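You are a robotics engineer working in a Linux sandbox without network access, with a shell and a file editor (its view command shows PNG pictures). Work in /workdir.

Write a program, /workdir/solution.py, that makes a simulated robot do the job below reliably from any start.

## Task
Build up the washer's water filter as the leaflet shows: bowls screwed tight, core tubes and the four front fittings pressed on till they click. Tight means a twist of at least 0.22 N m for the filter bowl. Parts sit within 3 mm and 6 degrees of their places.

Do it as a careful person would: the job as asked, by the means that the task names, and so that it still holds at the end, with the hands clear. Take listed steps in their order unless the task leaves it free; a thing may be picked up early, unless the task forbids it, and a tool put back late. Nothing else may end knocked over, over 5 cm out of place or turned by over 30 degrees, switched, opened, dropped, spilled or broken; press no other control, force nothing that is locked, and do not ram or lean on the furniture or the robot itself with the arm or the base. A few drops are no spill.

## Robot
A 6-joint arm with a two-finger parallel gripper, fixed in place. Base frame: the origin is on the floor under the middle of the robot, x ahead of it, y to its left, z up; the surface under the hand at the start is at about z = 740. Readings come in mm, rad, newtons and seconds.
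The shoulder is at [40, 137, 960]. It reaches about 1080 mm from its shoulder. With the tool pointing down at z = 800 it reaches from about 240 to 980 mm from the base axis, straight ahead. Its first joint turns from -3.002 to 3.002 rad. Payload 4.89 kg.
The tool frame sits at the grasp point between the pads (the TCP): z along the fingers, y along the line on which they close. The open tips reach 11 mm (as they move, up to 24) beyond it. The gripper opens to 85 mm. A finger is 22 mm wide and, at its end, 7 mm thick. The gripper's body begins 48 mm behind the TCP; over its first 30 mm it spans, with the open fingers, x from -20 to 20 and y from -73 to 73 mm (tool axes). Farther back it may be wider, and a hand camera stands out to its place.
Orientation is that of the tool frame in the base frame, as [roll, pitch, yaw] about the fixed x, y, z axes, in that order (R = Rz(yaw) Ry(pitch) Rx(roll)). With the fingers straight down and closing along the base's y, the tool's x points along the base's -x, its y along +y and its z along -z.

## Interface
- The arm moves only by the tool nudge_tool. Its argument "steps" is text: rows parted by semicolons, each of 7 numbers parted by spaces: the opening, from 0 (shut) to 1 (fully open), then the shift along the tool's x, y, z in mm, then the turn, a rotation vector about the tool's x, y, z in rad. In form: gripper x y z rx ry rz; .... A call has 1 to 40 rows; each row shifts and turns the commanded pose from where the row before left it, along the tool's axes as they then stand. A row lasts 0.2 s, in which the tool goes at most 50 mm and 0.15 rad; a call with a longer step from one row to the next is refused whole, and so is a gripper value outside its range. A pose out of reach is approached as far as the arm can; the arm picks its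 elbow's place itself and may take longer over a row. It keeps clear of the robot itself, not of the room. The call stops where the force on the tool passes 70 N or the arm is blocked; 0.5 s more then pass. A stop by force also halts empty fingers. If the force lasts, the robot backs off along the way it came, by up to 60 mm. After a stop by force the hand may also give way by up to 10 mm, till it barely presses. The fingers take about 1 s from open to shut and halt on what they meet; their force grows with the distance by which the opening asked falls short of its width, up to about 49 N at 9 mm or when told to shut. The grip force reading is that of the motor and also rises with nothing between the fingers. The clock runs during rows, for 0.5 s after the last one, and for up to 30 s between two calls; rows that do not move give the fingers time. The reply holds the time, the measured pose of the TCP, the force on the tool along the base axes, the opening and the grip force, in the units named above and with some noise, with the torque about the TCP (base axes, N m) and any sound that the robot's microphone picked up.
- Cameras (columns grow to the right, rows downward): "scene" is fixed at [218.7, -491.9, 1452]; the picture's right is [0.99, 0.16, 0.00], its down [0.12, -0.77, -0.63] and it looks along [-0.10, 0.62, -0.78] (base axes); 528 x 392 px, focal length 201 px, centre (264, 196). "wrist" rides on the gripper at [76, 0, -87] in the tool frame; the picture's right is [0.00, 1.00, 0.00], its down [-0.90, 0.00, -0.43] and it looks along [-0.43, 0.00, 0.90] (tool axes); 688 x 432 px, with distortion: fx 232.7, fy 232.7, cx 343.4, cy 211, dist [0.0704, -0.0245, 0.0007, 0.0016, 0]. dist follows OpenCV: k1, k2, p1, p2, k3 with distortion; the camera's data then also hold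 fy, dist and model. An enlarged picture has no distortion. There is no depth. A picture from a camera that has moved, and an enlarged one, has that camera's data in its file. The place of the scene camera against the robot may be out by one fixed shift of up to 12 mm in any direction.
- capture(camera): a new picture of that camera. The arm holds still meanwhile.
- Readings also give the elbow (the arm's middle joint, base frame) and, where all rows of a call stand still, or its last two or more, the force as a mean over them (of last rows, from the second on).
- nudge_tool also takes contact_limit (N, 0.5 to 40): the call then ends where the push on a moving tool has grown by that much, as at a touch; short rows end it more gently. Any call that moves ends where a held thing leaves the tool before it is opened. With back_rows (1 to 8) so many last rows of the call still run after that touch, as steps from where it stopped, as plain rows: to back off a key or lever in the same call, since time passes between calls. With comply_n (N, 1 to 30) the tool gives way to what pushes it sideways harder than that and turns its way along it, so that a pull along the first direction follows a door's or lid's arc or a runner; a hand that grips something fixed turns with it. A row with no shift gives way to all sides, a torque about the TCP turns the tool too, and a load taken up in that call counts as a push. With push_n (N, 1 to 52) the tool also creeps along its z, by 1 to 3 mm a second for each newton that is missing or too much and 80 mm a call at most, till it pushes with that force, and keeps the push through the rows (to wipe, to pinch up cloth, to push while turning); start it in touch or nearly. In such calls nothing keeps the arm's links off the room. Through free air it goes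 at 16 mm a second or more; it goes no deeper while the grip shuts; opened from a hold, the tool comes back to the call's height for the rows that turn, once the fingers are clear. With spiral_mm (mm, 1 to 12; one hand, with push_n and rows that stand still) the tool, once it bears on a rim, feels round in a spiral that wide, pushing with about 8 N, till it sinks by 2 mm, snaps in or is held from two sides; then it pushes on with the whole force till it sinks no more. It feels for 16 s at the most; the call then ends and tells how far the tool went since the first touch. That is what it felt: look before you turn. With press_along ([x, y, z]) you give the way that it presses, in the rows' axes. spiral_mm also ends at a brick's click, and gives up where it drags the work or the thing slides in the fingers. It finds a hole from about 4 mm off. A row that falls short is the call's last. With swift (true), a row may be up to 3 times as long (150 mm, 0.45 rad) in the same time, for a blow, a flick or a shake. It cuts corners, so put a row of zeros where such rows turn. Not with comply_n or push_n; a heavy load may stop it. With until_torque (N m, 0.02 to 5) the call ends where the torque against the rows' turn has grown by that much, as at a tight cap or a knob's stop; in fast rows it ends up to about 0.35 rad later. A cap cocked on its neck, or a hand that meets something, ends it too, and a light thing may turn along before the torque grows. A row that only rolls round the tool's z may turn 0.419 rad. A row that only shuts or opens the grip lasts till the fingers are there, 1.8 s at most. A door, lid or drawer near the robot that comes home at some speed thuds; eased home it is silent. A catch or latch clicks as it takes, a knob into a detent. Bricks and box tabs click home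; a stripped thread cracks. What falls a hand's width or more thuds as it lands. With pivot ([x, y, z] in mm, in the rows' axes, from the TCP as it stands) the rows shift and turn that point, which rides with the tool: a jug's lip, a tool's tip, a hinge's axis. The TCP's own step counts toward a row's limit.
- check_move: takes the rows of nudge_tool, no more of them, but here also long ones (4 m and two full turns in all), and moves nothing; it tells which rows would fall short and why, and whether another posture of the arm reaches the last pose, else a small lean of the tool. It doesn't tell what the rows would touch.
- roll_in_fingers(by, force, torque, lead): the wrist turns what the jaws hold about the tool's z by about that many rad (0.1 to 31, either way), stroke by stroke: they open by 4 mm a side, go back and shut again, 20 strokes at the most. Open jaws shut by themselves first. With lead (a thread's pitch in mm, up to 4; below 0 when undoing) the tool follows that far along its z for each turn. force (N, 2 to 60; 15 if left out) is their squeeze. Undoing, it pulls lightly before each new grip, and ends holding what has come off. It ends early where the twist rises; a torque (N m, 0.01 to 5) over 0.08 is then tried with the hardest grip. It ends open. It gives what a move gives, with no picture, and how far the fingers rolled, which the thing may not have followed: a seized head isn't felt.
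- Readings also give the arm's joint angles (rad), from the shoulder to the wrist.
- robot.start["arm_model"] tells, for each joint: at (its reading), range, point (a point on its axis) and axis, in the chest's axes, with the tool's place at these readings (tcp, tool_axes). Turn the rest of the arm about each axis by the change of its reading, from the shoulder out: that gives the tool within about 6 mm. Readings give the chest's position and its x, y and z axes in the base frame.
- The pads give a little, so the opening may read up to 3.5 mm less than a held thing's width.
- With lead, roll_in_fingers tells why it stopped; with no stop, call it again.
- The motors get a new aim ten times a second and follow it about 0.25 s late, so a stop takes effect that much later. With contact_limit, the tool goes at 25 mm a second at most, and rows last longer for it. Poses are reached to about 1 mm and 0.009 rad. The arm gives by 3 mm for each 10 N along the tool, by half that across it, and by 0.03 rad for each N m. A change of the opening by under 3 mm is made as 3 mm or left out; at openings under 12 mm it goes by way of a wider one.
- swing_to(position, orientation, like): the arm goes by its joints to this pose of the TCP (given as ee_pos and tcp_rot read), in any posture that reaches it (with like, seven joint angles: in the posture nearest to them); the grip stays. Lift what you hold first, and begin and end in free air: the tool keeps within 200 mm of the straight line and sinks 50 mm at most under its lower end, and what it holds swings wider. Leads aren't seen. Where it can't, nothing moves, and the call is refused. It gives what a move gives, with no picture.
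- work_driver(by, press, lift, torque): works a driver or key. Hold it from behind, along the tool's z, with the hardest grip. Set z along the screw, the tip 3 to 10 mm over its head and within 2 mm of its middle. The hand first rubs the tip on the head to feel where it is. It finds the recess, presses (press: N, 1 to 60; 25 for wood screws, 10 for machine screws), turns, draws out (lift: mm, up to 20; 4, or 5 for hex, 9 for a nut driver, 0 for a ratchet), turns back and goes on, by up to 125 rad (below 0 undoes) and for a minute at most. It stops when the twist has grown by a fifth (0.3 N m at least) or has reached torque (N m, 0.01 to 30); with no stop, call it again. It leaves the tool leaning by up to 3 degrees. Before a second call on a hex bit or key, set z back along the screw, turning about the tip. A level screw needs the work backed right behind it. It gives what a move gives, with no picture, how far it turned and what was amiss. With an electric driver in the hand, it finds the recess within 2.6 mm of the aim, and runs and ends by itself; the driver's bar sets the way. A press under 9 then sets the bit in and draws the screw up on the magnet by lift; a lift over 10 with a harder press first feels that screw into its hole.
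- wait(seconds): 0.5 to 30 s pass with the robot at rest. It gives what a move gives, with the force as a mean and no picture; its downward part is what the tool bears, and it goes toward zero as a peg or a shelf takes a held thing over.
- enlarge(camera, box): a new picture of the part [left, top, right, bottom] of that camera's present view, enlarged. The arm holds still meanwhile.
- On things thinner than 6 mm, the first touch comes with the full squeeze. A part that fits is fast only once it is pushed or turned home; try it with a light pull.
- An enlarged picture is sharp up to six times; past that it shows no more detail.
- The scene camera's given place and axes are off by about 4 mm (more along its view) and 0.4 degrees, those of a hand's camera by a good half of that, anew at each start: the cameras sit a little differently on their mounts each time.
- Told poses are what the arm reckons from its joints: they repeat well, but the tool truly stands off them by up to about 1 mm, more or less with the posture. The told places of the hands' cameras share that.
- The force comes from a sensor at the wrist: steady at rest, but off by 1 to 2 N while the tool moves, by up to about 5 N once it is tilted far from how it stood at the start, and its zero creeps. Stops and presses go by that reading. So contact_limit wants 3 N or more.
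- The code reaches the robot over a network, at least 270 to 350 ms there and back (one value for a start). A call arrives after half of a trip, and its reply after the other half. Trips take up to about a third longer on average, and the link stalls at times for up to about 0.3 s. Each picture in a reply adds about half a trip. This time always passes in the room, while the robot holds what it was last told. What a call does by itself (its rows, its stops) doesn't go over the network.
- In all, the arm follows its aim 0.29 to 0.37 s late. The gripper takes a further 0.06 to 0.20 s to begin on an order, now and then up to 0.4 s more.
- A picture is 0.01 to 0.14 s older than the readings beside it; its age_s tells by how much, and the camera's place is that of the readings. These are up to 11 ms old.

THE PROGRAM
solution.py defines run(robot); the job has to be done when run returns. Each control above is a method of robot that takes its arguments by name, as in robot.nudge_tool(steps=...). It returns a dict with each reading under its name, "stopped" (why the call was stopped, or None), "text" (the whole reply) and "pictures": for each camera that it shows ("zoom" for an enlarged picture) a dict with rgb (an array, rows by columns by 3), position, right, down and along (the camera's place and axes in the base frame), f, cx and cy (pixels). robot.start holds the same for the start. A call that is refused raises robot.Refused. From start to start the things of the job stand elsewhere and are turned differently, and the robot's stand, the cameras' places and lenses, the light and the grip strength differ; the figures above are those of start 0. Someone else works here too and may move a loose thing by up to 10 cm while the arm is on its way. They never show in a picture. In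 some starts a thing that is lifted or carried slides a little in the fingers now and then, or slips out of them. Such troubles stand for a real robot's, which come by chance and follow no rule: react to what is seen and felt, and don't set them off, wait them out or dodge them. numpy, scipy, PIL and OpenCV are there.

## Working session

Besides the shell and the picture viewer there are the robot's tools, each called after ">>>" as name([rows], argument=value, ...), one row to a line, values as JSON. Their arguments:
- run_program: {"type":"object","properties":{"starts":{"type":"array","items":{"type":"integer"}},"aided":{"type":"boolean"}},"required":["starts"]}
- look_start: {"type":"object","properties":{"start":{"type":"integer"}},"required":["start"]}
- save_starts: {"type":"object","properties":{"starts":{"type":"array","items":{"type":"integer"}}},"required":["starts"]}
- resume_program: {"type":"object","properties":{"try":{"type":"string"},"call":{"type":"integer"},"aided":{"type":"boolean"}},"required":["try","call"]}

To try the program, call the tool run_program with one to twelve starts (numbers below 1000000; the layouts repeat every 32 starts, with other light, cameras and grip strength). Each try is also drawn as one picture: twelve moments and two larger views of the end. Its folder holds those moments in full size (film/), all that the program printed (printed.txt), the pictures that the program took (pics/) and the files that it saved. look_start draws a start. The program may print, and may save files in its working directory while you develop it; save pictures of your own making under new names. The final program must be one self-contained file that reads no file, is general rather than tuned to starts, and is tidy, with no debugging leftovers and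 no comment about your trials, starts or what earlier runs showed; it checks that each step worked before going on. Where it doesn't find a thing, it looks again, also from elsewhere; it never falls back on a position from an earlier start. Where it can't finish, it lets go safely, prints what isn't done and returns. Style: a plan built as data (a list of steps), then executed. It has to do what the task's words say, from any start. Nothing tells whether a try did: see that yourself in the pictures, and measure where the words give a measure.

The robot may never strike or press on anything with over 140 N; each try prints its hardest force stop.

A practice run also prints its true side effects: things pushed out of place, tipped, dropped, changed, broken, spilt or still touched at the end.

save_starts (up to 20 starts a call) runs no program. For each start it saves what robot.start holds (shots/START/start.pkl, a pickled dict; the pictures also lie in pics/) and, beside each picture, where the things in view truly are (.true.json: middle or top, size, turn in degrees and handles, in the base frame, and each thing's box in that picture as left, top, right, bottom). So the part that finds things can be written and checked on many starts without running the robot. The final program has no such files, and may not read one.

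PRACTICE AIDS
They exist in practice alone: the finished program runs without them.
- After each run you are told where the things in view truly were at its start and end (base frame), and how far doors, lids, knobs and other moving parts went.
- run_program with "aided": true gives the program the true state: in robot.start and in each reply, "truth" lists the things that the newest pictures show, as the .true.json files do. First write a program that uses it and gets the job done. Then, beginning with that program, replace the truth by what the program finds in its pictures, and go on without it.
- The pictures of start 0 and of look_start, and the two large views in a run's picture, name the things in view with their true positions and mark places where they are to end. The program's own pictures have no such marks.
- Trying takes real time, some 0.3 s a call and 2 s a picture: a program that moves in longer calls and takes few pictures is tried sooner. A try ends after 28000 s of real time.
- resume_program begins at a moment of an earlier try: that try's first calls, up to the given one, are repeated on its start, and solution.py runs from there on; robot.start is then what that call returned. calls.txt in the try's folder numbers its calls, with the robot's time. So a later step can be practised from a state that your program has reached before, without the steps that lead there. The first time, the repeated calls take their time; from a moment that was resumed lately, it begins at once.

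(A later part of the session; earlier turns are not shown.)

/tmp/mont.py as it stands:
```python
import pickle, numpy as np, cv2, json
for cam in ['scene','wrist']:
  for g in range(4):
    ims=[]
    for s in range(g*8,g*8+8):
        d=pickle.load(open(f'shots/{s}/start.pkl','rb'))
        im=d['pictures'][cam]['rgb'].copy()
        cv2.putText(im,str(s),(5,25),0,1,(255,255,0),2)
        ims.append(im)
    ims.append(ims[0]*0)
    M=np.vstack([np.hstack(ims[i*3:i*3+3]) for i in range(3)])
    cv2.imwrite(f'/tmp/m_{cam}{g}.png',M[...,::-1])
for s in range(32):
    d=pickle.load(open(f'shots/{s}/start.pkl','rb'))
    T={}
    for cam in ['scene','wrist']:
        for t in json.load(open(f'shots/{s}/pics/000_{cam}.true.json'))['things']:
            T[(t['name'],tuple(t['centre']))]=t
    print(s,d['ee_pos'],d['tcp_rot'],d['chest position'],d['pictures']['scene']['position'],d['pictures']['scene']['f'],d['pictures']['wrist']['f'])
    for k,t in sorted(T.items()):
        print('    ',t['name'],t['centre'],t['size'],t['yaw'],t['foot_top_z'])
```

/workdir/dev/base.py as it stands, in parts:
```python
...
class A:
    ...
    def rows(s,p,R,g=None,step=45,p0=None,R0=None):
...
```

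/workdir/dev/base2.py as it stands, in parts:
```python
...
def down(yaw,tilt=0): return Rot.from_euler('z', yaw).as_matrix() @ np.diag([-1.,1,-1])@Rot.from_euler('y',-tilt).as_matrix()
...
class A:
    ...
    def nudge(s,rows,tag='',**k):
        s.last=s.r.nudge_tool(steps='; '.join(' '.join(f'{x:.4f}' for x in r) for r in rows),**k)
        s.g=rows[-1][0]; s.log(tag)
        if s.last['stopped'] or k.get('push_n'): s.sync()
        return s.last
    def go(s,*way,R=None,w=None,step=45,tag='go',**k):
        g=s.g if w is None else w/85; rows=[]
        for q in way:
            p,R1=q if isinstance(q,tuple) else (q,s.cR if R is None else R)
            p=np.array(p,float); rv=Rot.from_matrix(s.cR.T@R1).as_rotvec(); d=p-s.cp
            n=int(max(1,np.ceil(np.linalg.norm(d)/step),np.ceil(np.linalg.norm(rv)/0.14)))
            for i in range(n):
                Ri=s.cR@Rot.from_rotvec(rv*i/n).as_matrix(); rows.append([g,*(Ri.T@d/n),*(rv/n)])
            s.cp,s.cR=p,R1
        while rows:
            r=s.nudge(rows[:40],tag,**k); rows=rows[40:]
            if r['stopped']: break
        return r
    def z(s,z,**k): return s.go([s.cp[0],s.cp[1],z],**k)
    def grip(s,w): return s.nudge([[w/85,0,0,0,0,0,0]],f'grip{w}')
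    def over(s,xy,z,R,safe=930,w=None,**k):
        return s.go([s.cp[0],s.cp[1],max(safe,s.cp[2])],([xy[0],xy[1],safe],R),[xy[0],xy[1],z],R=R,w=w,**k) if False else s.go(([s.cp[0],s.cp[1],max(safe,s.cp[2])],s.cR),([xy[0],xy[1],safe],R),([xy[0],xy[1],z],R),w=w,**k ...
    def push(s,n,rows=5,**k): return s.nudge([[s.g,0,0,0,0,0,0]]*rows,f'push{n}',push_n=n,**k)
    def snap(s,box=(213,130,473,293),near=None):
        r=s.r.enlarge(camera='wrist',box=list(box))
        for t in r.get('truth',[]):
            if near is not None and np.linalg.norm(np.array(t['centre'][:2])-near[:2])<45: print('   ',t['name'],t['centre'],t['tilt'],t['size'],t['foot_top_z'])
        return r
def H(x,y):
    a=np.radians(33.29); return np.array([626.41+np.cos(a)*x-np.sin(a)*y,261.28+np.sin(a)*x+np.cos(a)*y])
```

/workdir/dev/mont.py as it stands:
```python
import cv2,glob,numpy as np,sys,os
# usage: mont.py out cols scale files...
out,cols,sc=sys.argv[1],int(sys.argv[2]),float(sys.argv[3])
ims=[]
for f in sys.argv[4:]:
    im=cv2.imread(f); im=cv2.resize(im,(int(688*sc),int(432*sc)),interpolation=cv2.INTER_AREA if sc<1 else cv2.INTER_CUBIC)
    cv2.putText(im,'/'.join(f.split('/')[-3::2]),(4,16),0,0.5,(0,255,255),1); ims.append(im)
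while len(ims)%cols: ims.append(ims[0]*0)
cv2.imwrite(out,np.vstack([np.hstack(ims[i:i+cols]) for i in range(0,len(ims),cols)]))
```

View /tmp/m.png

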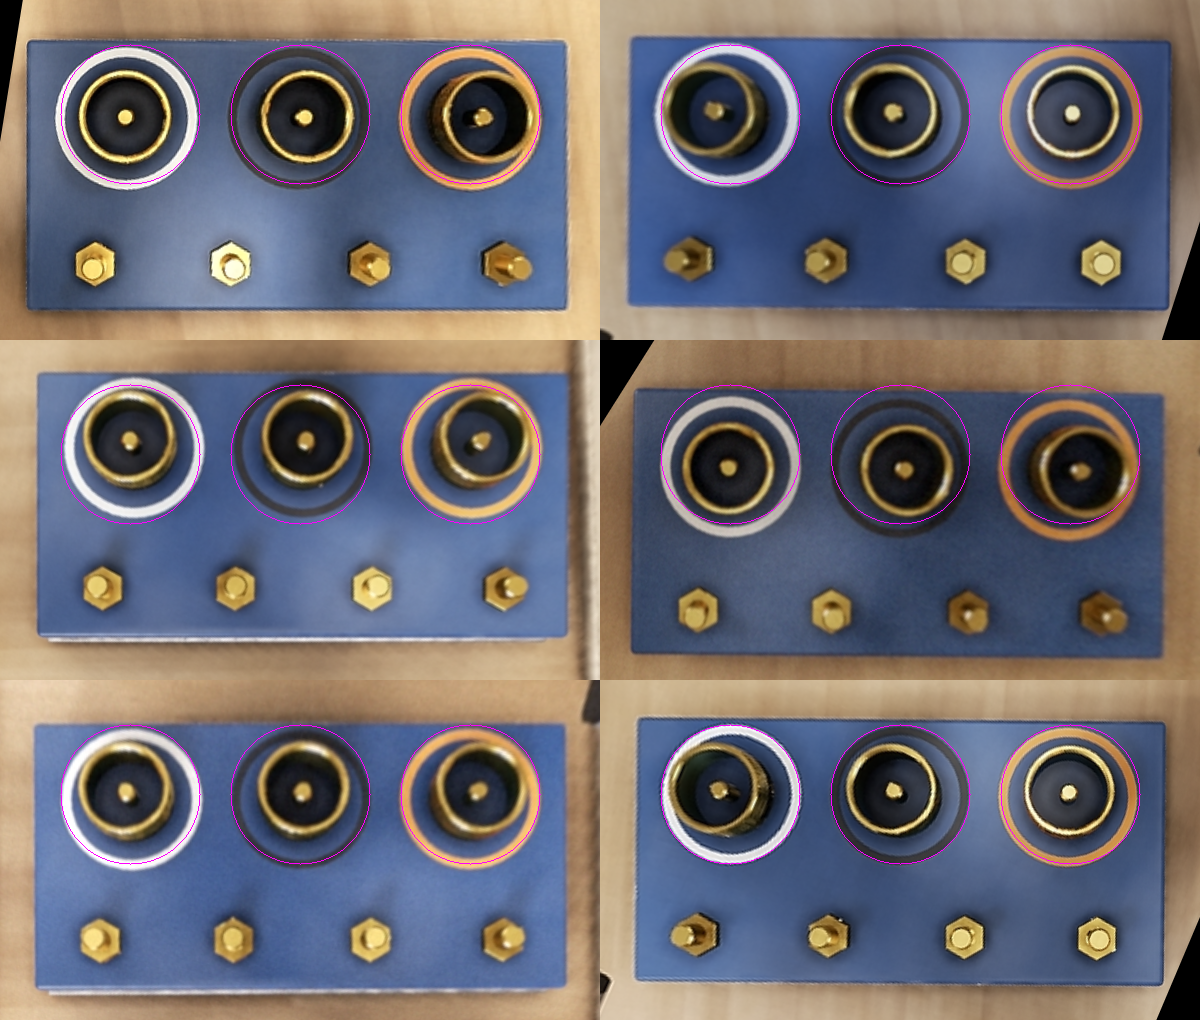

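```bash
cd /workdir && sed -i 's/np.radians(33.29); return np.array(\[626.41/np.radians(33.69); return np.array([625.72/; s/261.28+/262.03+/' dev/base2.py && cat dev/base2.py > solution.py && cat >> solution.py <<'E'
def run(robot):
    a=A(robot)
    T=np.array([513,414.]); N=H(85,28)
    R=down(np.radians(45+90))
    R=down(np.radians(45))
    a.over(T,812,R,w=35,safe=900); a.grip(0); a.z(900)
    a.over(N,860,R,safe=900); a.snap((213,130,473,293),N)
    a.z(835,step=2,contact_limit=4)
    a.z(830,step=2,contact_limit=4) if not a.last['stopped'] else 0
    print(a.last['text'])
    a.push(30,rows=5,spiral_mm=4)
    print(a.last['text'])
    a.push(45,rows=5)
    a.snap((213,130,473,293),N)
    a.grip(35); a.z(920); a.snap((163,60,523,290),N)
E
```

```text
(no output)
```

>>> run_program(starts=[0], aided=true)

```text
start 0: the program ran to its end; ended at 22 s after 12 calls; force stops 0; side effects: none; picture: runs/014_start0/film.png
truly, at the start (base frame, mm): filter head middle [626.0, 263.0, 763.0], turned 34.0 degrees; seal ring middle [339.0, 481.0, 755.0], turned -45.0 degrees; sediment cartridge middle [615.0, 516.0, 780.0], turned -45.0 degrees; cartridge cap middle [442.0, 583.0, 752.0], turned -45.0 degrees; seal ring middle [399.0, 421.0, 755.0], turned -45.0 degrees; carbon cartridge middle [495.0, 636.0, 780.0], turned -45.0 degrees; cartridge cap middle [502.0, 523.0, 752.0], turned -45.0 degrees; seal ring middle [459.0, 361.0, 755.0], turned -45.0 degrees; resin cartridge middle [555.0, 576.0, 780.0], turned -45.0 degrees; cartridge cap middle [562.0, 463.0, 752.0], turned -45.0 degrees; core tube middle [392.0, 534.0, 784.0], turned -45.0 degrees; filter bowl middle [916.0, 194.0, 793.0], turned -45.0 degrees; core tube middle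 [452.0, 474.0, 784.0], turned -45.0 degrees; filter bowl middle [976.0, 134.0, 793.0], turned -45.0 degrees; core tube middle [513.0, 414.0, 784.0], turned -45.0 degrees; filter bowl middle [1036.0, 74.0, 793.0], turned -45.0 degrees
truly, at the end (base frame, mm): filter head middle [626.0, 263.0, 763.0], turned 34.0 degrees; seal ring middle [339.0, 481.0, 755.0], turned -45.0 degrees; sediment cartridge middle [615.0, 516.0, 780.0], turned -45.0 degrees; cartridge cap middle [442.0, 583.0, 752.0], turned -45.0 degrees; seal ring middle [399.0, 421.0, 755.0], turned -45.0 degrees; carbon cartridge middle [495.0, 636.0, 780.0], turned -45.0 degrees; cartridge cap middle [502.0, 523.0, 752.0], turned -45.0 degrees; seal ring middle [459.0, 361.0, 755.0], turned -45.0 degrees; resin cartridge middle [555.0, 576.0, 780.0], turned -45.0 degrees; cartridge cap middle [562.0, 463.0, 752.0], turned -45.0 degrees; core tube middle [392.0, 534.0, 784.0], turned -45.0 degrees; filter bowl middle [916.0, 194.0, 793.0], turned -45.0 degrees; core tube middle [452.0, 474.0, 784.0], turned -45.0 degrees; filter bowl middle [976.0, 134.0, 793.0], turned -45.0 degrees; core tube middle [681.0, 333.0, 810.0], turned -45.0 degrees; filter bowl middle [1036.0, 74.0, 793.0], turned -45.0 degrees
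 T[-0.02, 0.02, 0.03] o14.8 g48.9 
7 go p[512.7, 413.8, 899.6] e[-0.3 -0.2 -0.4] r[-0. -0. -2.] F[-0.1, 0.1, -0.6] T[-0.02, -0.01, 0.0] o14.8 g48.5 
9 go p[680.4, 332.3, 859.8] e[-0.5 -0.2 -0.2] r[-0. -0. -2.] F[-0.1, 0.1, -0.7] T[0.0, 0.0, 0.02] o14.8 g48.8 
    core tube [681.0, 332.0, 833.0] 0 [15.0, 15.0, 79.0] [793.0, 872.0]
12 go p[681.1, 332.6, 846.8] e[ 0.2  0.1 11.8] r[ 3. -0. -2.] F[0.4, 1.0, 0.4] T[0.02, -0.01, 0.02] o14.8 g48.8 ['stopped in row 9: the force on the tool changed by as much as was asked; the commanded pos']
t: 12.3
ee_pos: [681.1, 332.6, 846.8]
tcp_rot: [3.14, 0.002, -2.358]
ft_force: [0.4, 1.0, 0.4]
wrist_torque: [0.02, -0.01, 0.02]
opening: 14.8
grasp_force: 48.8
joint angles: [0.3, 0.656, 0.0, 1.473, 2.131, 1.569, -0.483]
elbow: [306.0, 83.1, 1297.1]
joints allow a turn about the tool's z of: [3.491, -2.443]
chest position: [0.0, 0.1, 960.1]
chest axes: [[1.0, 0.0, 0.0], [0.0, 1.0, 0.0], [0.0, 0.0, 1.0]]
stopped in row 9: the force on the tool changed by as much as was asked; the commanded pose now lies on the row's line, as far along as the tool got
15 push30 p[681.5, 333.4, 836.8] e[  0.4   0.8 -10. ] r[-3.  3. -0.] F[-0.2, 1.0, 3.0] T[-0.07, 0.02, 0.01] o14.8 g48.7 ['the tool went since the first touch: [0.6, 0.5, -9.5]', 'heard: snap', 'stopped in row 5: it sank and bears again, or is held from two sides; the commanded pose i']
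t: 15.4
ee_pos: [681.5, 333.4, 836.8]
tcp_rot: [3.14, -0.002, -2.358]
ft_force: [-0.2, 1.0, 3.0]
mean force: [-0.65, 0.98, 9.12]
wrist_torque: [-0.07, 0.02, 0.01]
opening: 14.8
grasp_force: 48.7
joint angles: [0.3, 0.672, 0.0, 1.477, 2.145, 1.569, -0.483]
elbow: [310.1, 85.0, 1293.1]
joints allow a turn about the tool's z of: [3.491, -2.443]
the tool went since the first touch: [0.6, 0.5, -9.5]
chest position: [0.0, 0.1, 960.1]
chest axes: [[1.0, 0.0, 0.0], [0.0, 1.0, 0.0], [0.0, 0.0, 1.0]]
heard: snap
stopped in row 5: it sank and bears again, or is held from two sides; the commanded pose is now the measured one
17 push45 p[681.7, 333.5, 836.7] e[ 0.2  0.1 -0.1] r[ 4. -4.  0.] F[-10.4, -3.1, 43.4] T[-0.1, 0.33, -0.01] o14.8 g48.7 
    core tube [681.0, 333.0, 810.0] 0 [15.0, 15.0, 79.0] [770.0, 849.0]
20 grip35 p[681.5, 333.4, 836.7] e[-0.2 -0.1  0. ] r[ 2. -4. -0.] F[0.1, -0.3, -0.3] T[0.05, -0.01, 0.01] o35.1 g0.0 
22 go p[681.8, 333.7, 898.8] e[  0.1   0.2 -21.2] r[1. 3. 0.] F[0.2, 0.1, -0.6] T[-0.01, 0.02, 0.03] o35.1 g0.1 
    core tube [681.0, 333.0, 810.0] 0 [15.0, 15.0, 79.0] [770.0, 849.0]
```

```bash
cd /workdir && cut -c1-260 runs/014_start0/calls.txt; head -8 runs/014_start0/printed.txt; python3 dev/mont.py /tmp/m.png 3 0.75 runs/014_start0/pics/*zoom.png
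```

```text
1 3.2 s nudge_tool
2 5.3 s nudge_tool
3 6.7 s nudge_tool
4 9.1 s nudge_tool
5 9.4 s enlarge
6 12.3 s nudge_tool
7 15.4 s nudge_tool
8 17.4 s nudge_tool
9 17.7 s enlarge
10 20.3 s nudge_tool
11 21.8 s nudge_tool
12 22.1 s enlarge
3 go p[512.8, 413.9, 811.5] e[-0.2 -0.1 -0.5] r[-0. -0. -2.] F[0.1, 0.4, -0.2] T[-0.03, 0.01, 0.03] o35.1 g0.1 
5 grip0 p[512.8, 414.0, 811.8] e[-0.2  0.  -0.2] r[ 1. -2. -2.] F[0.2, 0.3, 0.1] T[-0.02, 0.02, 0.03] o14.8 g48.9 
7 go p[512.7, 413.8, 899.6] e[-0.3 -0.2 -0.4] r[-0. -0. -2.] F[-0.1, 0.1, -0.6] T[-0.02, -0.01, 0.0] o14.8 g48.5 
9 go p[680.4, 332.3, 859.8] e[-0.5 -0.2 -0.2] r[-0. -0. -2.] F[-0.1, 0.1, -0.7] T[0.0, 0.0, 0.02] o14.8 g48.8 
    core tube [681.0, 332.0, 833.0] 0 [15.0, 15.0, 79.0] [793.0, 872.0]
12 go p[681.1, 332.6, 846.8] e[ 0.2  0.1 11.8] r[ 3. -0. -2.] F[0.4, 1.0, 0.4] T[0.02, -0.01, 0.02] o14.8 g48.8 ['stopped in row 9: the force on the tool changed by as much as was asked; the commanded pos']
t: 12.3
ee_pos: [681.1, 332.6, 846.8]
```

View /tmp/m.png

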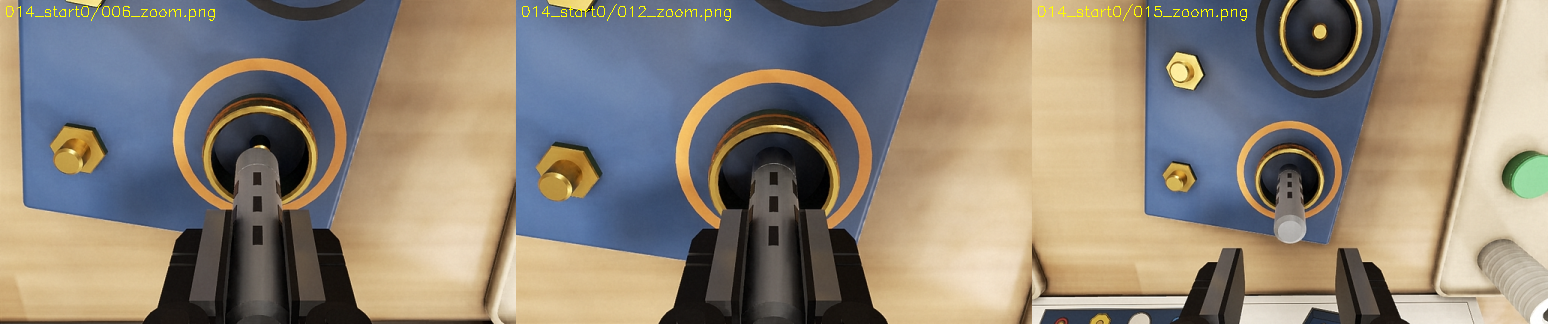

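```bash
cd /workdir && python3 - <<'E'
s=open('dev/base2.py').read()
s=s.replace("""            if r['stopped']: break
        return r
""","""            if r['stopped']: break
        if not r['stopped'] and np.linalg.norm(s.p-s.cp)>2.5 and np.linalg.norm(r['ft_force'])<4 and not k and tag=='go':
            want=s.cp; s.cp=s.p; return s.go(want,tag='fix')
        return r
""").replace("e[:90]","e[:110]")
open('dev/base2.py','w').write(s)
E
cat dev/base2.py > solution.py && cat >> solution.py <<'E'
def run(robot):
    a=A(robot)
    N=np.array([681.3,333.2]); R=down(np.radians(45))
    a.z(930)
    # ring
    Rr=down(np.radians(45)); c=np.array([459,361.])
    Rr=down(np.radians(45)); off=Rr[:2,1]*24
    a.over(c+off,775.7,Rr,w=18,safe=900); a.grip(0); a.z(900)
    a.over(N+off,830,Rr,safe=900); a.snap((163,60,523,290),N); a.z(805,step=2,contact_limit=4); a.snap((163,60,523,290),N)
    a.grip(16); a.z(900); a.snap((163,60,523,290),N)
    # cartridge
    a.over([555,576],808,R,w=55,safe=930); a.grip(0); a.z(930)
    a.over(N,922,R); a.snap((163,60,523,290),N)
    a.z(828,step=4,contact_limit=4); a.snap((163,60,523,290),N)
    a.grip(50); a.z(930); a.snap((163,60,523,290),N)
    # cap
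    a.over([562,463],771,R,w=50,safe=930); a.grip(0); a.z(930)
    a.over(N,885,R); a.snap((163,60,523,290),N)
    a.z(860,step=2,contact_limit=4); a.snap((163,60,523,290),N)
    a.push(15); a.snap((163,60,523,290),N)
    a.nudge([[a.g,0,0,0,0,0,0]],'still')
    a.grip(50); print(a.last['text']); a.nudge([[a.g,0,0,0,0,0,0]],'still'); a.z(930); a.snap((163,60,523,290),N)
    # bowl
    R=down(np.radians(45))
    a.over([916,194],836,R,w=70,safe=930); a.grip(0); a.z(965)
    a.over(N,955,R,safe=965); a.snap((163,60,523,290),N)
    a.z(860,step=4,contact_limit=4); a.snap((163,60,523,290),N)
    a.nudge([[a.g,0,0,0,0,0,0]],'still')
E
```

```text
(no output)
```

>>> resume_program(try="014_start0", call=11, aided=true)

```text
start 0: the program ran to its end; ended at 97 s after 47 calls; force stops 0; side effects: wf bowl0 is still touched; picture: runs/015_start0/film.png
truly, at the start (base frame, mm): filter head middle [626.0, 263.0, 763.0], turned 34.0 degrees; seal ring middle [339.0, 481.0, 755.0], turned -45.0 degrees; sediment cartridge middle [615.0, 516.0, 780.0], turned -45.0 degrees; cartridge cap middle [442.0, 583.0, 752.0], turned -45.0 degrees; seal ring middle [399.0, 421.0, 755.0], turned -45.0 degrees; carbon cartridge middle [495.0, 636.0, 780.0], turned -45.0 degrees; cartridge cap middle [502.0, 523.0, 752.0], turned -45.0 degrees; seal ring middle [459.0, 361.0, 755.0], turned -45.0 degrees; resin cartridge middle [555.0, 576.0, 780.0], turned -45.0 degrees; cartridge cap middle [562.0, 463.0, 752.0], turned -45.0 degrees; core tube middle [392.0, 534.0, 784.0], turned -45.0 degrees; filter bowl middle [916.0, 194.0, 793.0], turned -45.0 degrees; core tube middle [452.0, 474.0, 784.0], turned -45.0 degrees; filter bowl middle [976.0, 134.0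, 793.0], turned -45.0 degrees; core tube middle [513.0, 414.0, 784.0], turned -45.0 degrees; filter bowl middle [1036.0, 74.0, 793.0], turned -45.0 degrees
truly, at the end (base frame, mm): filter head middle [628.0, 262.0, 763.0], turned 33.0 degrees; seal ring middle [339.0, 481.0, 755.0], turned -45.0 degrees; sediment cartridge middle [615.0, 516.0, 780.0], turned -45.0 degrees; cartridge cap middle [442.0, 583.0, 752.0], turned -45.0 degrees; seal ring middle [399.0, 421.0, 755.0], turned -45.0 degrees; carbon cartridge middle [495.0, 636.0, 780.0], turned -45.0 degrees; cartridge cap middle [502.0, 523.0, 752.0], turned -45.0 degrees; seal ring middle [679.0, 337.0, 788.0], turned -46.0 degrees; resin cartridge middle [684.0, 332.0, 825.0], turned -41.0 degrees; cartridge cap middle [682.0, 334.0, 866.0], turned -45.0 degrees; core tube middle [392.0, 534.0, 784.0], turned -45.0 degrees; filter bowl middle [681.0, 334.0, 839.0], turned -45.0 degrees; core tube middle [452.0, 474.0, 784.0], turned -45.0 degrees; filter bowl middle [976.0, 134.0, 793.0], turned -45.0 degrees; filter bowl middle [1036.0, 74.0, 793.0], turned -45.0 degrees; inlet hose tail middle [785.0, 42.0, 767.0], turned -45.0 degrees
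hest position: [0.0, 0.1, 960.1]
chest axes: [[1.0, 0.0, 0.0], [0.0, 1.0, 0.0], [0.0, 0.0, 1.0]]
74 still p[680.6, 333.0, 886.3] e[0.  0.  0.2] r[ 1. -2.  0.] F[0.0, 0.0, 0.0] T[0.01, 0.02, 0.03] o49.5 g0.0 
75 go p[681.1, 333.0, 923.1] e[ 0.5  0.  -6.9] r[ 8.  8. -0.] F[-0.3, 0.0, -0.8] T[0.01, -0.03, 0.0] o49.5 g0.0 
76 fix p[680.0, 332.9, 929.6] e[-0.6 -0.1 -0.4] r[ 7.  9. -0.] F[-0.3, 0.1, -1.4] T[-0.03, -0.06, 0.02] o49.5 g0.1 
    seal ring [679.0, 337.0, 788.0] 0 [56.0, 56.0, 4.0] [786.0, 790.0]
    resin cartridge [684.0, 332.0, 825.0] 1 [34.0, 34.0, 70.0] [789.0, 860.0]
    cartridge cap [682.0, 334.0, 866.0] 1 [33.0, 33.0, 14.0] [859.0, 873.0]
    core tube [684.0, 331.0, 810.0] 0 [15.0, 15.0, 79.0] [770.0, 849.0]
80 go p[915.4, 196.1, 832.0] e[-0.6  2.1 -4. ] r[11. 14.  8.] F[0.3, 0.4, -0.4] T[-0.05, 0.06, 0.0] o71.0 g0.1 
82 fix p[915.7, 194.0, 836.6] e[-0.3  0.   0.6] r[12. 12.  8.] F[-0.7, 0.4, -0.4] T[-0.02, -0.1, -0.01] o71.0 g0.0 
84 grip0 p[915.6, 194.1, 836.7] e[-0.4  0.1  0.7] r[12. 12.  8.] F[-0.7, 0.1, -0.1] T[-0.01, -0.09, 0.0] o51.1 g46.7 
86 go p[917.0, 192.6, 965.1] e[ 1.  -1.4  0.1] r[11. 14.  8.] F[0.1, 0.7, -1.0] T[-0.09, -0.01, 0.0] o51.1 g47.0 
88 go p[681.0, 331.1, 958.8] e[-0.3 -2.1  3.8] r[11. 11.  8.] F[0.1, -0.1, -1.0] T[0.03, 0.01, 0.0] o51.1 g46.3 
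90 fix p[681.9, 333.1, 955.2] e[ 0.6 -0.1  0.2] r[11. 11.  7.] F[0.0, 0.0, -0.6] T[0.02, 0.02, 0.02] o51.1 g47.3 
    seal ring [679.0, 337.0, 788.0] 0 [56.0, 56.0, 4.0] [786.0, 790.0]
    resin cartridge [684.0, 332.0, 825.0] 1 [34.0, 34.0, 70.0] [789.0, 860.0]
    cartridge cap [682.0, 334.0, 866.0] 1 [33.0, 33.0, 14.0] [859.0, 873.0]
    filter bowl [682.0, 334.0, 912.0] 0 [56.0, 56.0, 97.0] [864.0, 961.0]
    core tube [684.0, 331.0, 810.0] 0 [15.0, 15.0, 79.0] [770.0, 849.0]
95 go p[681.4, 333.7, 881.9] e[ 0.1  0.5 21.9] r[11. 11.  7.] F[0.0, 0.4, 0.1] T[-0.01, -0.05, 0.01] o51.1 g46.3 ['stopped in row 21: the force on the tool changed by as much as was asked; the commanded pose now lies on the r']
    seal ring [679.0, 337.0, 788.0] 0 [56.0, 56.0, 4.0] [786.0, 790.0]
    resin cartridge [684.0, 332.0, 825.0] 1 [34.0, 34.0, 70.0] [789.0, 860.0]
    cartridge cap [682.0, 334.0, 866.0] 1 [33.0, 33.0, 14.0] [859.0, 873.0]
    filter bowl [681.0, 334.0, 839.0] 0 [56.0, 56.0, 97.0] [790.0, 887.0]
    core tube [684.0, 331.0, 810.0] 0 [15.0, 15.0, 79.0] [770.0, 849.0]
97 still p[681.4, 333.7, 881.9] e[0. 0. 0.] r[0. 0. 0.] F[0.1, 0.3, -0.2] T[-0.03, -0.02, 0.01] o51.1 g46.6
```

```bash
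cd /workdir; grep -v '^    ' runs/015_start0/printed.txt | cut -c1-230 | head -48; python3 dev/mont.py /tmp/m.png 4 0.55 runs/015_start0/pics/*zoom.png
```

```text
23 go p[681.5, 333.8, 929.4] e[-0.3  0.1 -0.6] r[-1.  1. -0.] F[0.0, -0.3, -0.7] T[0.05, 0.01, 0.0] o35.1 g0.0 
26 go p[442.0, 378.0, 775.0] e[-0.   0.  -0.7] r[ 1.  1. -2.] F[0.1, -0.1, 0.2] T[0.01, -0.02, 0.01] o18.3 g0.0 
28 grip0 p[442.0, 377.8, 774.9] e[-0.  -0.2 -0.8] r[ 1.  1. -2.] F[0.0, -0.2, 0.4] T[0.03, -0.01, 0.01] o8.6 g48.7 
30 go p[441.8, 377.7, 899.6] e[-0.2 -0.3 -0.4] r[ 1.  1. -2.] F[-0.2, 0.1, -0.3] T[-0.03, -0.02, 0.02] o8.6 g48.9 
32 go p[664.1, 352.0, 833.3] e[-0.2  1.8  3.3] r[-2. -5. -2.] F[-6.0, 6.3, 7.2] T[-0.26, -0.2, -0.01] o8.6 g48.4 
34 go p[664.1, 352.1, 833.2] e[-0.2  1.9 28.2] r[-6. -9.  0.] F[-4.9, 4.8, 1.4] T[-0.14, -0.11, -0.03] o8.6 g48.7 ['stopped in row 3: the force on the tool changed by as much as was asked; the commanded pose now lies on the ro']
37 grip16 p[662.5, 354.0, 833.2] e[-1.6  1.9  0. ] r[-4. -1. -0.] F[-7.4, 5.6, 2.7] T[-0.09, -0.07, -0.04] o15.2 g0.0 
38 go p[665.4, 348.9, 899.4] e[ 1.3 -3.2 -0.6] r[4. 6. 0.] F[-0.1, -0.1, -0.5] T[0.0, -0.01, 0.01] o16.0 g0.2 
39 fix p[663.5, 352.8, 900.4] e[-0.6  0.7  0.4] r[ 2.  8. -0.] F[0.5, 0.4, -0.6] T[-0.06, 0.09, 0.03] o16.0 g0.0 
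43 go p[553.9, 577.2, 809.7] e[-1.1  1.2  1.7] r[5. 7. 0.] F[0.0, 0.3, 0.1] T[-0.04, -0.02, 0.0] o55.4 g0.0 
45 grip0 p[554.1, 577.0, 810.0] e[-0.9  1.   2. ] r[ 4.  7. -2.] F[0.2, -0.2, 0.7] T[-0.02, -0.07, 0.01] o34.3 g48.6 
46 go p[554.5, 576.3, 932.3] e[-0.5  0.3  2.3] r[ 5.  7. -2.] F[-0.3, -0.2, -1.4] T[0.03, -0.06, 0.02] o34.3 g48.9 
49 go p[681.9, 332.8, 922.6] e[ 0.6 -0.4  0.6] r[ 5.  7. -2.] F[0.2, 0.3, -0.7] T[-0.06, 0.04, 0.01] o34.3 g48.3 
52 go p[681.8, 333.1, 911.4] e[ 0.5 -0.1 83.4] r[ 1.  1. -2.] F[0.6, -0.1, 0.2] T[-0.09, -0.12, 0.0] o34.3 g48.8 ['stopped in row 5: the force on the tool changed by as much as was asked; the commanded pose now lies on the ro']
54 grip50 p[681.3, 333.1, 911.2] e[-0.5  0.  -0.2] r[ 0. 10. -0.] F[-0.2, 0.1, -0.6] T[-0.01, -0.02, 0.0] o50.3 g0.1 
55 go p[681.3, 333.4, 929.7] e[-0.5  0.3 -0.3] r[ 0. 10. -0.] F[-0.3, -0.4, -1.2] T[0.05, -0.02, 0.0] o50.3 g0.0 
58 go p[560.3, 463.4, 771.9] e[-1.7  0.4  0.9] r[ 1. 11. -2.] F[0.1, 0.3, 0.0] T[-0.01, 0.0, 0.03] o50.3 g0.2 
60 grip0 p[560.2, 463.4, 771.9] e[-1.8  0.4  0.9] r[ 3. 10. -2.] F[0.3, 0.3, 0.3] T[-0.02, 0.02, 0.03] o32.8 g48.7 
62 go p[561.2, 462.6, 931.5] e[-0.8 -0.4  1.5] r[ 1. 11. -2.] F[-0.1, 0.3, -0.6] T[-0.05, -0.03, 0.02] o32.8 g49.1 
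64 go p[681.3, 332.6, 886.6] e[ 0.  -0.6  1.6] r[ 1.  8. -2.] F[-0.6, 0.0, 3.7] T[-0.06, 0.01, 0.01] o32.8 g48.8 
66 go p[680.9, 332.8, 886.5] e[-0.4 -0.4 26.5] r[-1.  6. -2.] F[-0.2, 0.1, 0.6] T[0.01, -0.02, 0.0] o32.8 g48.6 ['stopped in row 3: the force on the tool changed by as much as was asked; the commanded pose now lies on the ro']
68 push15 p[680.6, 333.0, 886.1] e[-0.3  0.2 -0.4] r[-4. -9.  0.] F[-0.8, 0.1, 13.8] T[-0.16, -0.1, 0.01] o32.8 g48.3 
70 still p[680.6, 333.0, 886.1] e[0. 0. 0.] r[ 1. -1. -0.] F[-0.7, 0.2, 13.8] T[-0.16, -0.11, 0.02] o32.8 g48.6 
72 grip50 p[680.6, 333.0, 886.2] e[0.  0.  0.1] r[ 1. -2.  0.] F[0.0, 0.0, -0.1] T[0.01, 0.02, 0.04] o49.5 g0.1 
t: 72.3
ee_pos: [680.6, 333.0, 886.2]
tcp_rot: [-3.135, 0.0, -2.358]
ft_force: [0.0, 0.0, -0.1]
mean force: [-0.09, 0.04, 0.35]
wrist_torque: [0.01, 0.02, 0.04]
opening: 49.5
grasp_force: 0.1
joint angles: [0.304, 0.609, 0.0, 1.44, 2.051, 1.576, -0.48]
elbow: [289.9, 79.0, 1308.0]
joints allow a turn about the tool's z of: [3.491, -2.443]
chest position: [0.0, 0.1, 960.1]
chest axes: [[1.0, 0.0, 0.0], [0.0, 1.0, 0.0], [0.0, 0.0, 1.0]]
74 still p[680.6, 333.0, 886.3] e[0.  0.  0.2] r[ 1. -2.  0.] F[0.0, 0.0, 0.0] T[0.01, 0.02, 0.03] o49.5 g0.0 
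75 go p[681.1, 333.0, 923.1] e[ 0.5  0.  -6.9] r[ 8.  8. -0.] F[-0.3, 0.0, -0.8] T[0.01, -0.03, 0.0] o49.5 g0.0 
76 fix p[680.0, 332.9, 929.6] e[-0.6 -0.1 -0.4] r[ 7.  9. -0.] F[-0.3, 0.1, -1.4] T[-0.03, -0.06, 0.02] o49.5 g0.1 
80 go p[915.4, 196.1, 832.0] e[-0.6  2.1 -4. ] r[11. 14.  8.] F[0.3, 0.4, -0.4] T[-0.05, 0.06, 0.0] o71.0 g0.1 
82 fix p[915.7, 194.0, 836.6] e[-0.3  0.   0.6] r[12. 12.  8.] F[-0.7, 0.4, -0.4] T[-0.02, -0.1, -0.01] o71.0 g0.0 
84 grip0 p[915.6, 194.1, 836.7] e[-0.4  0.1  0.7] r[12. 12.  8.] F[-0.7, 0.1, -0.1] T[-0.01, -0.09, 0.0] o51.1 g46.7 
86 go p[917.0, 192.6, 965.1] e[ 1.  -1.4  0.1] r[11. 14.  8.] F[0.1, 0.7, -1.0] T[-0.09, -0.01, 0.0] o51.1 g47.0 
88 go p[681.0, 331.1, 958.8] e[-0.3 -2.1  3.8] r[11. 11.  8.] F[0.1, -0.1, -1.0] T[0.03, 0.01, 0.0] o51.1 g46.3 
90 fix p[681.9, 333.1, 955.2] e[ 0.6 -0.1  0.2] r[11. 11.  7.] F[0.0, 0.0, -0.6] T[0.02, 0.02, 0.02] o51.1 g47.3 
95 go p[681.4, 333.7, 881.9] e[ 0.1  0.5 21.9] r[11. 11.  7.] F[0.0, 0.4, 0.1] T[-0.01, -0.05, 0.01] o51.1 g46.3 ['stopped in row 21: the force on the tool changed by as much as was asked; the commanded pose now lies on the r']
97 still p[681.4, 333.7, 881.9] e[0. 0. 0.] r[0. 0. 0.] F[0.1, 0.3, -0.2] T[-0.03, -0.02, 0.01] o51.1 g46.6 
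```

View /tmp/m.png

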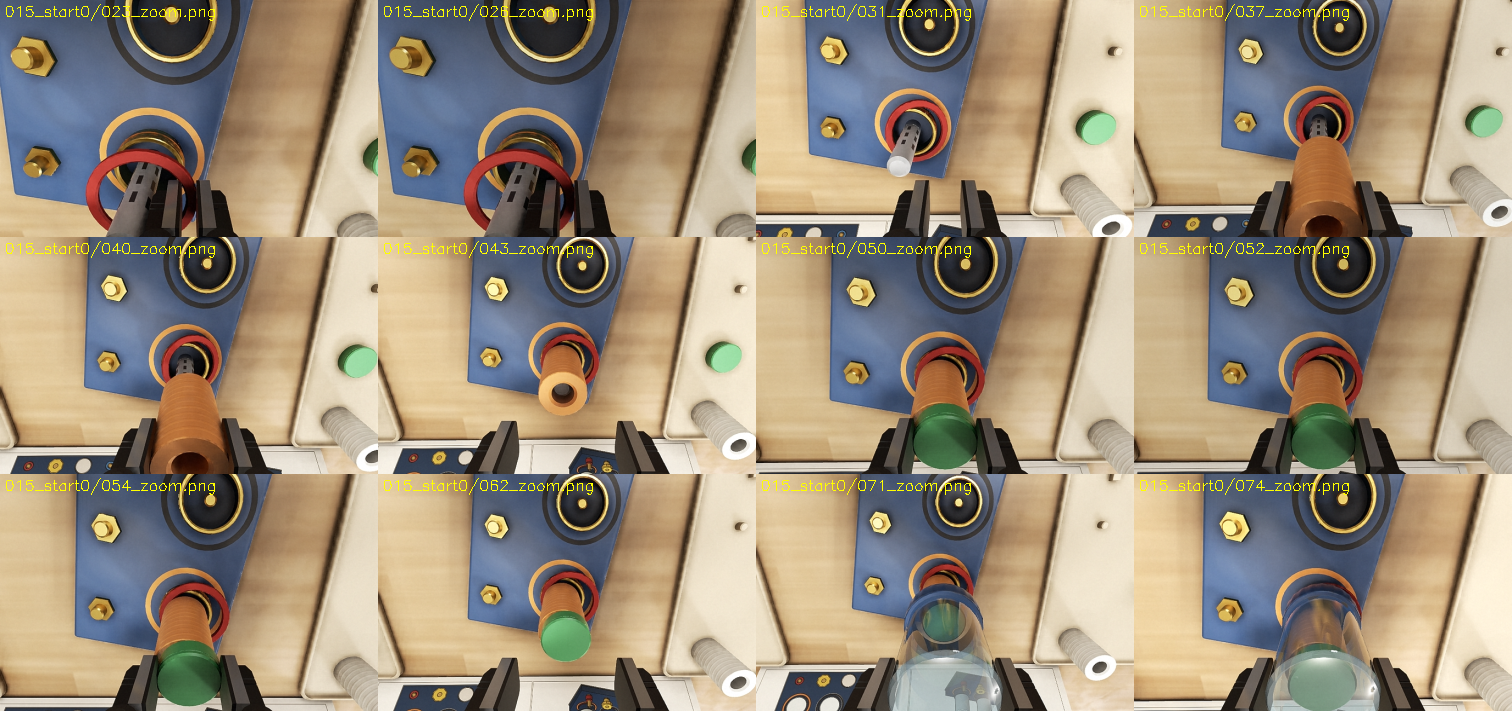

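```bash
cd /workdir && cat > dev/base3.py <<'E'
import numpy as np, cv2, pickle, re
from scipy.spatial.transform import Rotation as Rot
def Rof(r): return Rot.from_euler('xyz', r['tcp_rot']).as_matrix()
def down(yaw,tilt=0): return Rot.from_euler('z', yaw).as_matrix() @ np.diag([-1.,1,-1])@Rot.from_euler('y',-tilt).as_matrix()
def tip(w): return 11+np.sqrt(57.15**2-(w/2-5)**2)*.94-43.1*.94
class A:
    def __init__(s, robot):
        s.r=robot; s.last=robot.start; s.g=min(1,s.last['opening']/85); s.sync()
        if s.last['grasp_force']>20: s.g=0
    def sync(s): s.cp=s.p; s.cR=s.R
    @property
    def p(s): return np.array(s.last['ee_pos'],float)
    @property
    def R(s): return Rof(s.last)
    def log(s,tag):
        r=s.last
        extra=[l for l in r['text'].split('\n') if l.split(':')[0] not in ('t','ee_pos','tcp_rot','ft_force','wrist_torque','opening','grasp_force','joint angles','elbow','chest position','chest axes',"joints allow a turn about the tool's z of")]
        extra=[e.replace('the force on the tool changed by as much as was asked; the commanded pose now lies on the row\'s line, as far along as the tool got','TOUCH') for e in extra]
        print(f"{r['t']:.0f} {tag} p{r['ee_pos']} e{(s.p-s.cp).round(1)} r{(Rot.from_matrix(s.R@s.cR.T).as_rotvec()*1e3).round()} F{r['ft_force']} T{r['wrist_torque']} o{r['opening']} g{r['grasp_force']}",[e[:300] for e in extra if not e.startswith('mean')] or '')
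    def nudge(s,rows,tag='',**k):
        poses=[(s.cp,s.cR)]
        for r in rows:
            p,R=poses[-1]; poses.append((p+R@np.array(r[1:4],float),R@Rot.from_rotvec(r[4:]).as_matrix()))
        s.last=s.r.nudge_tool(steps='; '.join(' '.join(f'{x:.5f}' for x in r) for r in rows),**k)
        s.g=rows[-1][0]; s.cp,s.cR=poses[-1]
        t=s.last['text']
        if "row's line" in t:
            i=int(re.search(r'row (\d+)',s.last['stopped'] if 'row' in s.last['stopped'] else t).group(1)); (p0,R0),(p1,R1)=poses[i-1],poses[i]
            d=p1-p0; s.cp=p0+d*((s.p-p0)@d)/max(d@d,1e-9); s.cR=R1
        elif s.last['stopped']: s.sync()
        s.log(tag)
        return s.last
    def go(s,*way,R=None,w=None,step=45,tag='go',**k):
        g=s.g if w is None else w/85; rows=[]; cp,cR=s.cp,s.cR
        for q in way:
            p,R1=q if isinstance(q,tuple) else (q,cR if R is None else R)
            p=np.array(p,float); rv=Rot.from_matrix(cR.T@R1).as_rotvec(); d=p-cp
            n=int(max(1,np.ceil(np.linalg.norm(d)/step),np.ceil(np.linalg.norm(rv)/0.14)))
            for i in range(n):
                Ri=cR@Rot.from_rotvec(rv*i/n).as_matrix(); rows.append([g,*(Ri.T@d/n),*(rv/n)])
            cp,cR=p,R1
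        while rows:
            r=s.nudge(rows[:40],tag,**k); rows=rows[40:]
            if r['stopped']: return r
        if np.linalg.norm(r['ft_force'])<4 and not k and tag=='go':
            e=s.p-s.cp; er=Rot.from_matrix(s.R@s.cR.T).as_rotvec()
            if np.linalg.norm(e)>1.5 or np.linalg.norm(er)>.009:
                s.sync(); return s.go((cp,cR),tag='fix')
        return r
    def z(s,z,**k): return s.go([s.cp[0],s.cp[1],z],**k)
    def grip(s,w): return s.nudge([[w/85,0,0,0,0,0,0]],f'grip{w}')
    def still(s): return s.nudge([[s.g,0,0,0,0,0,0]],'still')
    def over(s,xy,z,R,safe=930,w=None,**k):
        return s.go(([s.cp[0],s.cp[1],max(safe,s.cp[2])],s.cR),([xy[0],xy[1],safe],R),([xy[0],xy[1],z],R),w=w,**k)
    def push(s,n,rows=5,**k): return s.nudge([[s.g,0,0,0,0,0,0]]*rows,f'push{n}',push_n=n,**k)
    def roll(s,**k):
        s.last=s.r.roll_in_fingers(**k); s.log('roll'); s.sync(); s.g=s.last['opening']/85
    def snap(s,near=None,box=(163,60,523,290)):
        r=s.r.enlarge(camera='wrist',box=list(box))
        print('   ',[(t['name'][-9:],t['centre'],t['tilt'],t['yaw'],t['foot_top_z']) for t in r.get('truth',[]) if near is not None and np.linalg.norm(np.array(t['centre'][:2])-near[:2])<30])
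        return r
def H(x,y):
    a=np.radians(33.69); return np.array([625.72+np.cos(a)*x-np.sin(a)*y,262.03+np.sin(a)*x+np.cos(a)*y])
E
cat dev/base3.py > solution.py && cat >> solution.py <<'E'
def run(robot):
    a=A(robot)
    N=np.array([681.2,333.0]); R=down(np.radians(45))
    c=np.array([459,361.]); off=R[:2,1]*24
    a.over(c+off,775.7,R,w=18,safe=900); a.grip(0); a.z(900)
    a.over(N+off,820,R,safe=900); a.z(805,step=2,contact_limit=4); a.snap(N)
    a.grip(16); a.z(850); a.snap(N)
    a.over(N,815,R,w=47,safe=850); a.z(790,step=2,contact_limit=8); a.z(850); a.snap(N)
    a.over([513,414],812,R,w=35,safe=900); a.grip(0); a.z(900)
    a.over(N,855,R,safe=900); a.push(45,spiral_mm=4); a.grip(35); a.z(930); a.snap(N)
    # cartridge
    a.over([555,576],808,R,w=55,safe=930); a.grip(0); a.z(930)
    a.over(N,917,R); a.push(10,spiral_mm=4); a.snap(N); a.z(828,step=4,contact_limit=4)
    a.grip(50); a.z(930); a.snap(N)
    # cap
    a.over([562,463],771,R,w=50,safe=930); a.grip(0); a.z(930)
    a.over(N,882,R); a.push(20,spiral_mm=4); a.snap(N)
    a.grip(50); a.z(930); a.snap(N)
    # bowl
    a.over([916,194],836,R,w=70,safe=930); a.grip(0); a.z(965)
    a.over(N,955,R,safe=965); a.snap(N)
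    a.z(860,step=4,contact_limit=4); a.snap(N)
    a.still()
E
```

```text
(no output)
```

>>> run_program(starts=[0], aided=true)

```text
start 0: the program ran to its end; ended at 140 s after 52 calls; force stops 0; side effects: wf bowl0 is still touched; picture: runs/016_start0/film.png
truly, at the start (base frame, mm): filter head middle [626.0, 263.0, 763.0], turned 34.0 degrees; seal ring middle [339.0, 481.0, 755.0], turned -45.0 degrees; sediment cartridge middle [615.0, 516.0, 780.0], turned -45.0 degrees; cartridge cap middle [442.0, 583.0, 752.0], turned -45.0 degrees; seal ring middle [399.0, 421.0, 755.0], turned -45.0 degrees; carbon cartridge middle [495.0, 636.0, 780.0], turned -45.0 degrees; cartridge cap middle [502.0, 523.0, 752.0], turned -45.0 degrees; seal ring middle [459.0, 361.0, 755.0], turned -45.0 degrees; resin cartridge middle [555.0, 576.0, 780.0], turned -45.0 degrees; cartridge cap middle [562.0, 463.0, 752.0], turned -45.0 degrees; core tube middle [392.0, 534.0, 784.0], turned -45.0 degrees; filter bowl middle [916.0, 194.0, 793.0], turned -45.0 degrees; core tube middle [452.0, 474.0, 784.0], turned -45.0 degrees; filter bowl middle [976.0, 134.0, 793.0], turned -45.0 degrees; core tube middle [513.0, 414.0, 784.0], turned -45.0 degrees; filter bowl middle [1036.0, 74.0, 793.0], turned -45.0 degrees
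truly, at the end (base frame, mm): filter head middle [626.0, 263.0, 763.0], turned 34.0 degrees; sediment cartridge middle [615.0, 516.0, 780.0], turned -45.0 degrees; cartridge cap middle [442.0, 583.0, 752.0], turned -45.0 degrees; seal ring middle [399.0, 421.0, 755.0], turned -45.0 degrees; carbon cartridge middle [495.0, 636.0, 780.0], turned -45.0 degrees; cartridge cap middle [502.0, 523.0, 752.0], turned -45.0 degrees; seal ring middle [680.0, 334.0, 772.0], turned -45.0 degrees; resin cartridge middle [680.0, 333.0, 805.0], turned -36.0 degrees; cartridge cap middle [680.0, 333.0, 847.0], turned -43.0 degrees; core tube middle [392.0, 534.0, 784.0], turned -45.0 degrees; filter bowl middle [680.0, 334.0, 831.0], turned -45.0 degrees; core tube middle [452.0, 474.0, 784.0], turned -45.0 degrees; filter bowl middle [976.0, 134.0, 793.0], turned -45.0 degrees; filter bowl middle [1036.0, 74.0, 793.0], turned -45.0 degrees; inlet hose tail middle [785.0, 42.0, 767.0], turned -45.0 degrees; outlet hose tail middle [951.0, 10.0, 767.0], turned -45.0 degrees
31.2, 865.9] e[ -1.7  -1.8 -16.1] r[9. 3. 3.] F[-0.9, 0.2, 18.6] T[-0.13, -0.06, 0.02] o32.8 g48.7 ['the tool went since the first touch: [-2.4, -1.2, -0.1]']
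    [('seal ring', [680.0, 334.0, 772.0], 0, -45.0, [770.0, 774.0]), ('cartridge', [680.0, 333.0, 805.0], 1, -37.0, [770.0, 840.0]), ('ridge cap', [680.0, 331.0, 847.0], 1, -45.0, [840.0, 854.0]), ('core tube', [680.0, 333.0, 811.0], 2, 0.0, [771.0, 851.0])]
118 grip50 p[679.5, 331.2, 866.0] e[ -1.7  -1.8 -16. ] r[8. 1. 1.] F[-0.2, -0.2, -0.2] T[0.04, -0.03, 0.01] o49.5 g0.2 
119 go p[678.8, 330.1, 905.4] e[ -2.4  -2.9 -24.6] r[ 7. 10.  2.] F[0.0, 0.2, -0.8] T[-0.04, -0.02, 0.02] o49.9 g0.0 
120 fix p[681.1, 333.1, 929.6] e[-0.1  0.1 -0.4] r[-1.  9. -7.] F[-0.1, -0.4, -0.9] T[0.07, 0.0, 0.01] o49.9 g0.1 
    [('seal ring', [680.0, 334.0, 772.0], 0, -45.0, [770.0, 774.0]), ('cartridge', [680.0, 333.0, 805.0], 0, -36.0, [770.0, 840.0]), ('ridge cap', [680.0, 332.0, 847.0], 0, -43.0, [840.0, 853.0]), ('core tube', [680.0, 333.0, 811.0], 1, 0.0, [771.0, 851.0])]
124 go p[915.6, 192.6, 834.2] e[-0.4 -1.4 -1.8] r[ 1.  4. -6.] F[-0.3, 0.1, -0.7] T[-0.02, -0.06, 0.02] o69.4 g0.1 
126 fix p[916.1, 194.7, 836.2] e[0.1 0.7 0.2] r[1. 3. 3.] F[-0.2, 0.0, -1.0] T[0.01, -0.03, 0.0] o69.4 g0.1 
128 grip0 p[916.2, 194.5, 836.7] e[0.2 0.5 0.7] r[0. 2. 3.] F[-0.3, 0.2, -0.9] T[-0.01, -0.02, 0.01] o50.7 g47.4 
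130 go p[915.8, 194.4, 965.3] e[-0.2  0.4  0.3] r[0. 2. 3.] F[-0.1, 0.0, -1.4] T[-0.01, 0.0, 0.0] o50.7 g47.6 
133 go p[680.7, 333.8, 955.9] e[-0.5  0.8  0.9] r[0. 2. 3.] F[-0.1, 0.1, -1.0] T[-0.01, 0.0, 0.01] o50.7 g47.9 
    [('seal ring', [680.0, 334.0, 772.0], 0, -45.0, [770.0, 774.0]), ('cartridge', [680.0, 333.0, 805.0], 0, -36.0, [770.0, 840.0]), ('ridge cap', [680.0, 332.0, 847.0], 0, -43.0, [840.0, 853.0]), ('lter bowl', [680.0, 334.0, 913.0], 0, -45.0, [864.0, 961.0]), ('core tube', [680.0, 333.0, 811.0], 1, 0.0, [771.0, 851.0])]
139 go p[680.5, 334.2, 874.4] e[-0.7  1.2  0. ] r[-2.  1.  3.] F[-0.4, 2.5, 0.0] T[-0.02, -0.05, 0.0] o50.7 g47.5 ['stopped in row 22: TOUCH']
    [('seal ring', [680.0, 334.0, 772.0], 0, -45.0, [770.0, 774.0]), ('cartridge', [680.0, 333.0, 805.0], 0, -36.0, [770.0, 840.0]), ('ridge cap', [680.0, 333.0, 847.0], 0, -43.0, [840.0, 853.0]), ('lter bowl', [680.0, 334.0, 831.0], 0, -45.0, [783.0, 880.0]), ('core tube', [680.0, 333.0, 811.0], 1, 0.0, [771.0, 850.0])]
140 still p[680.5, 334.2, 874.4] e[-0.7  1.2  0. ] r[-2.  1.  3.] F[-0.6, 2.7, -0.2] T[-0.04, -0.06, 0.0] o50.7 g47.6
```

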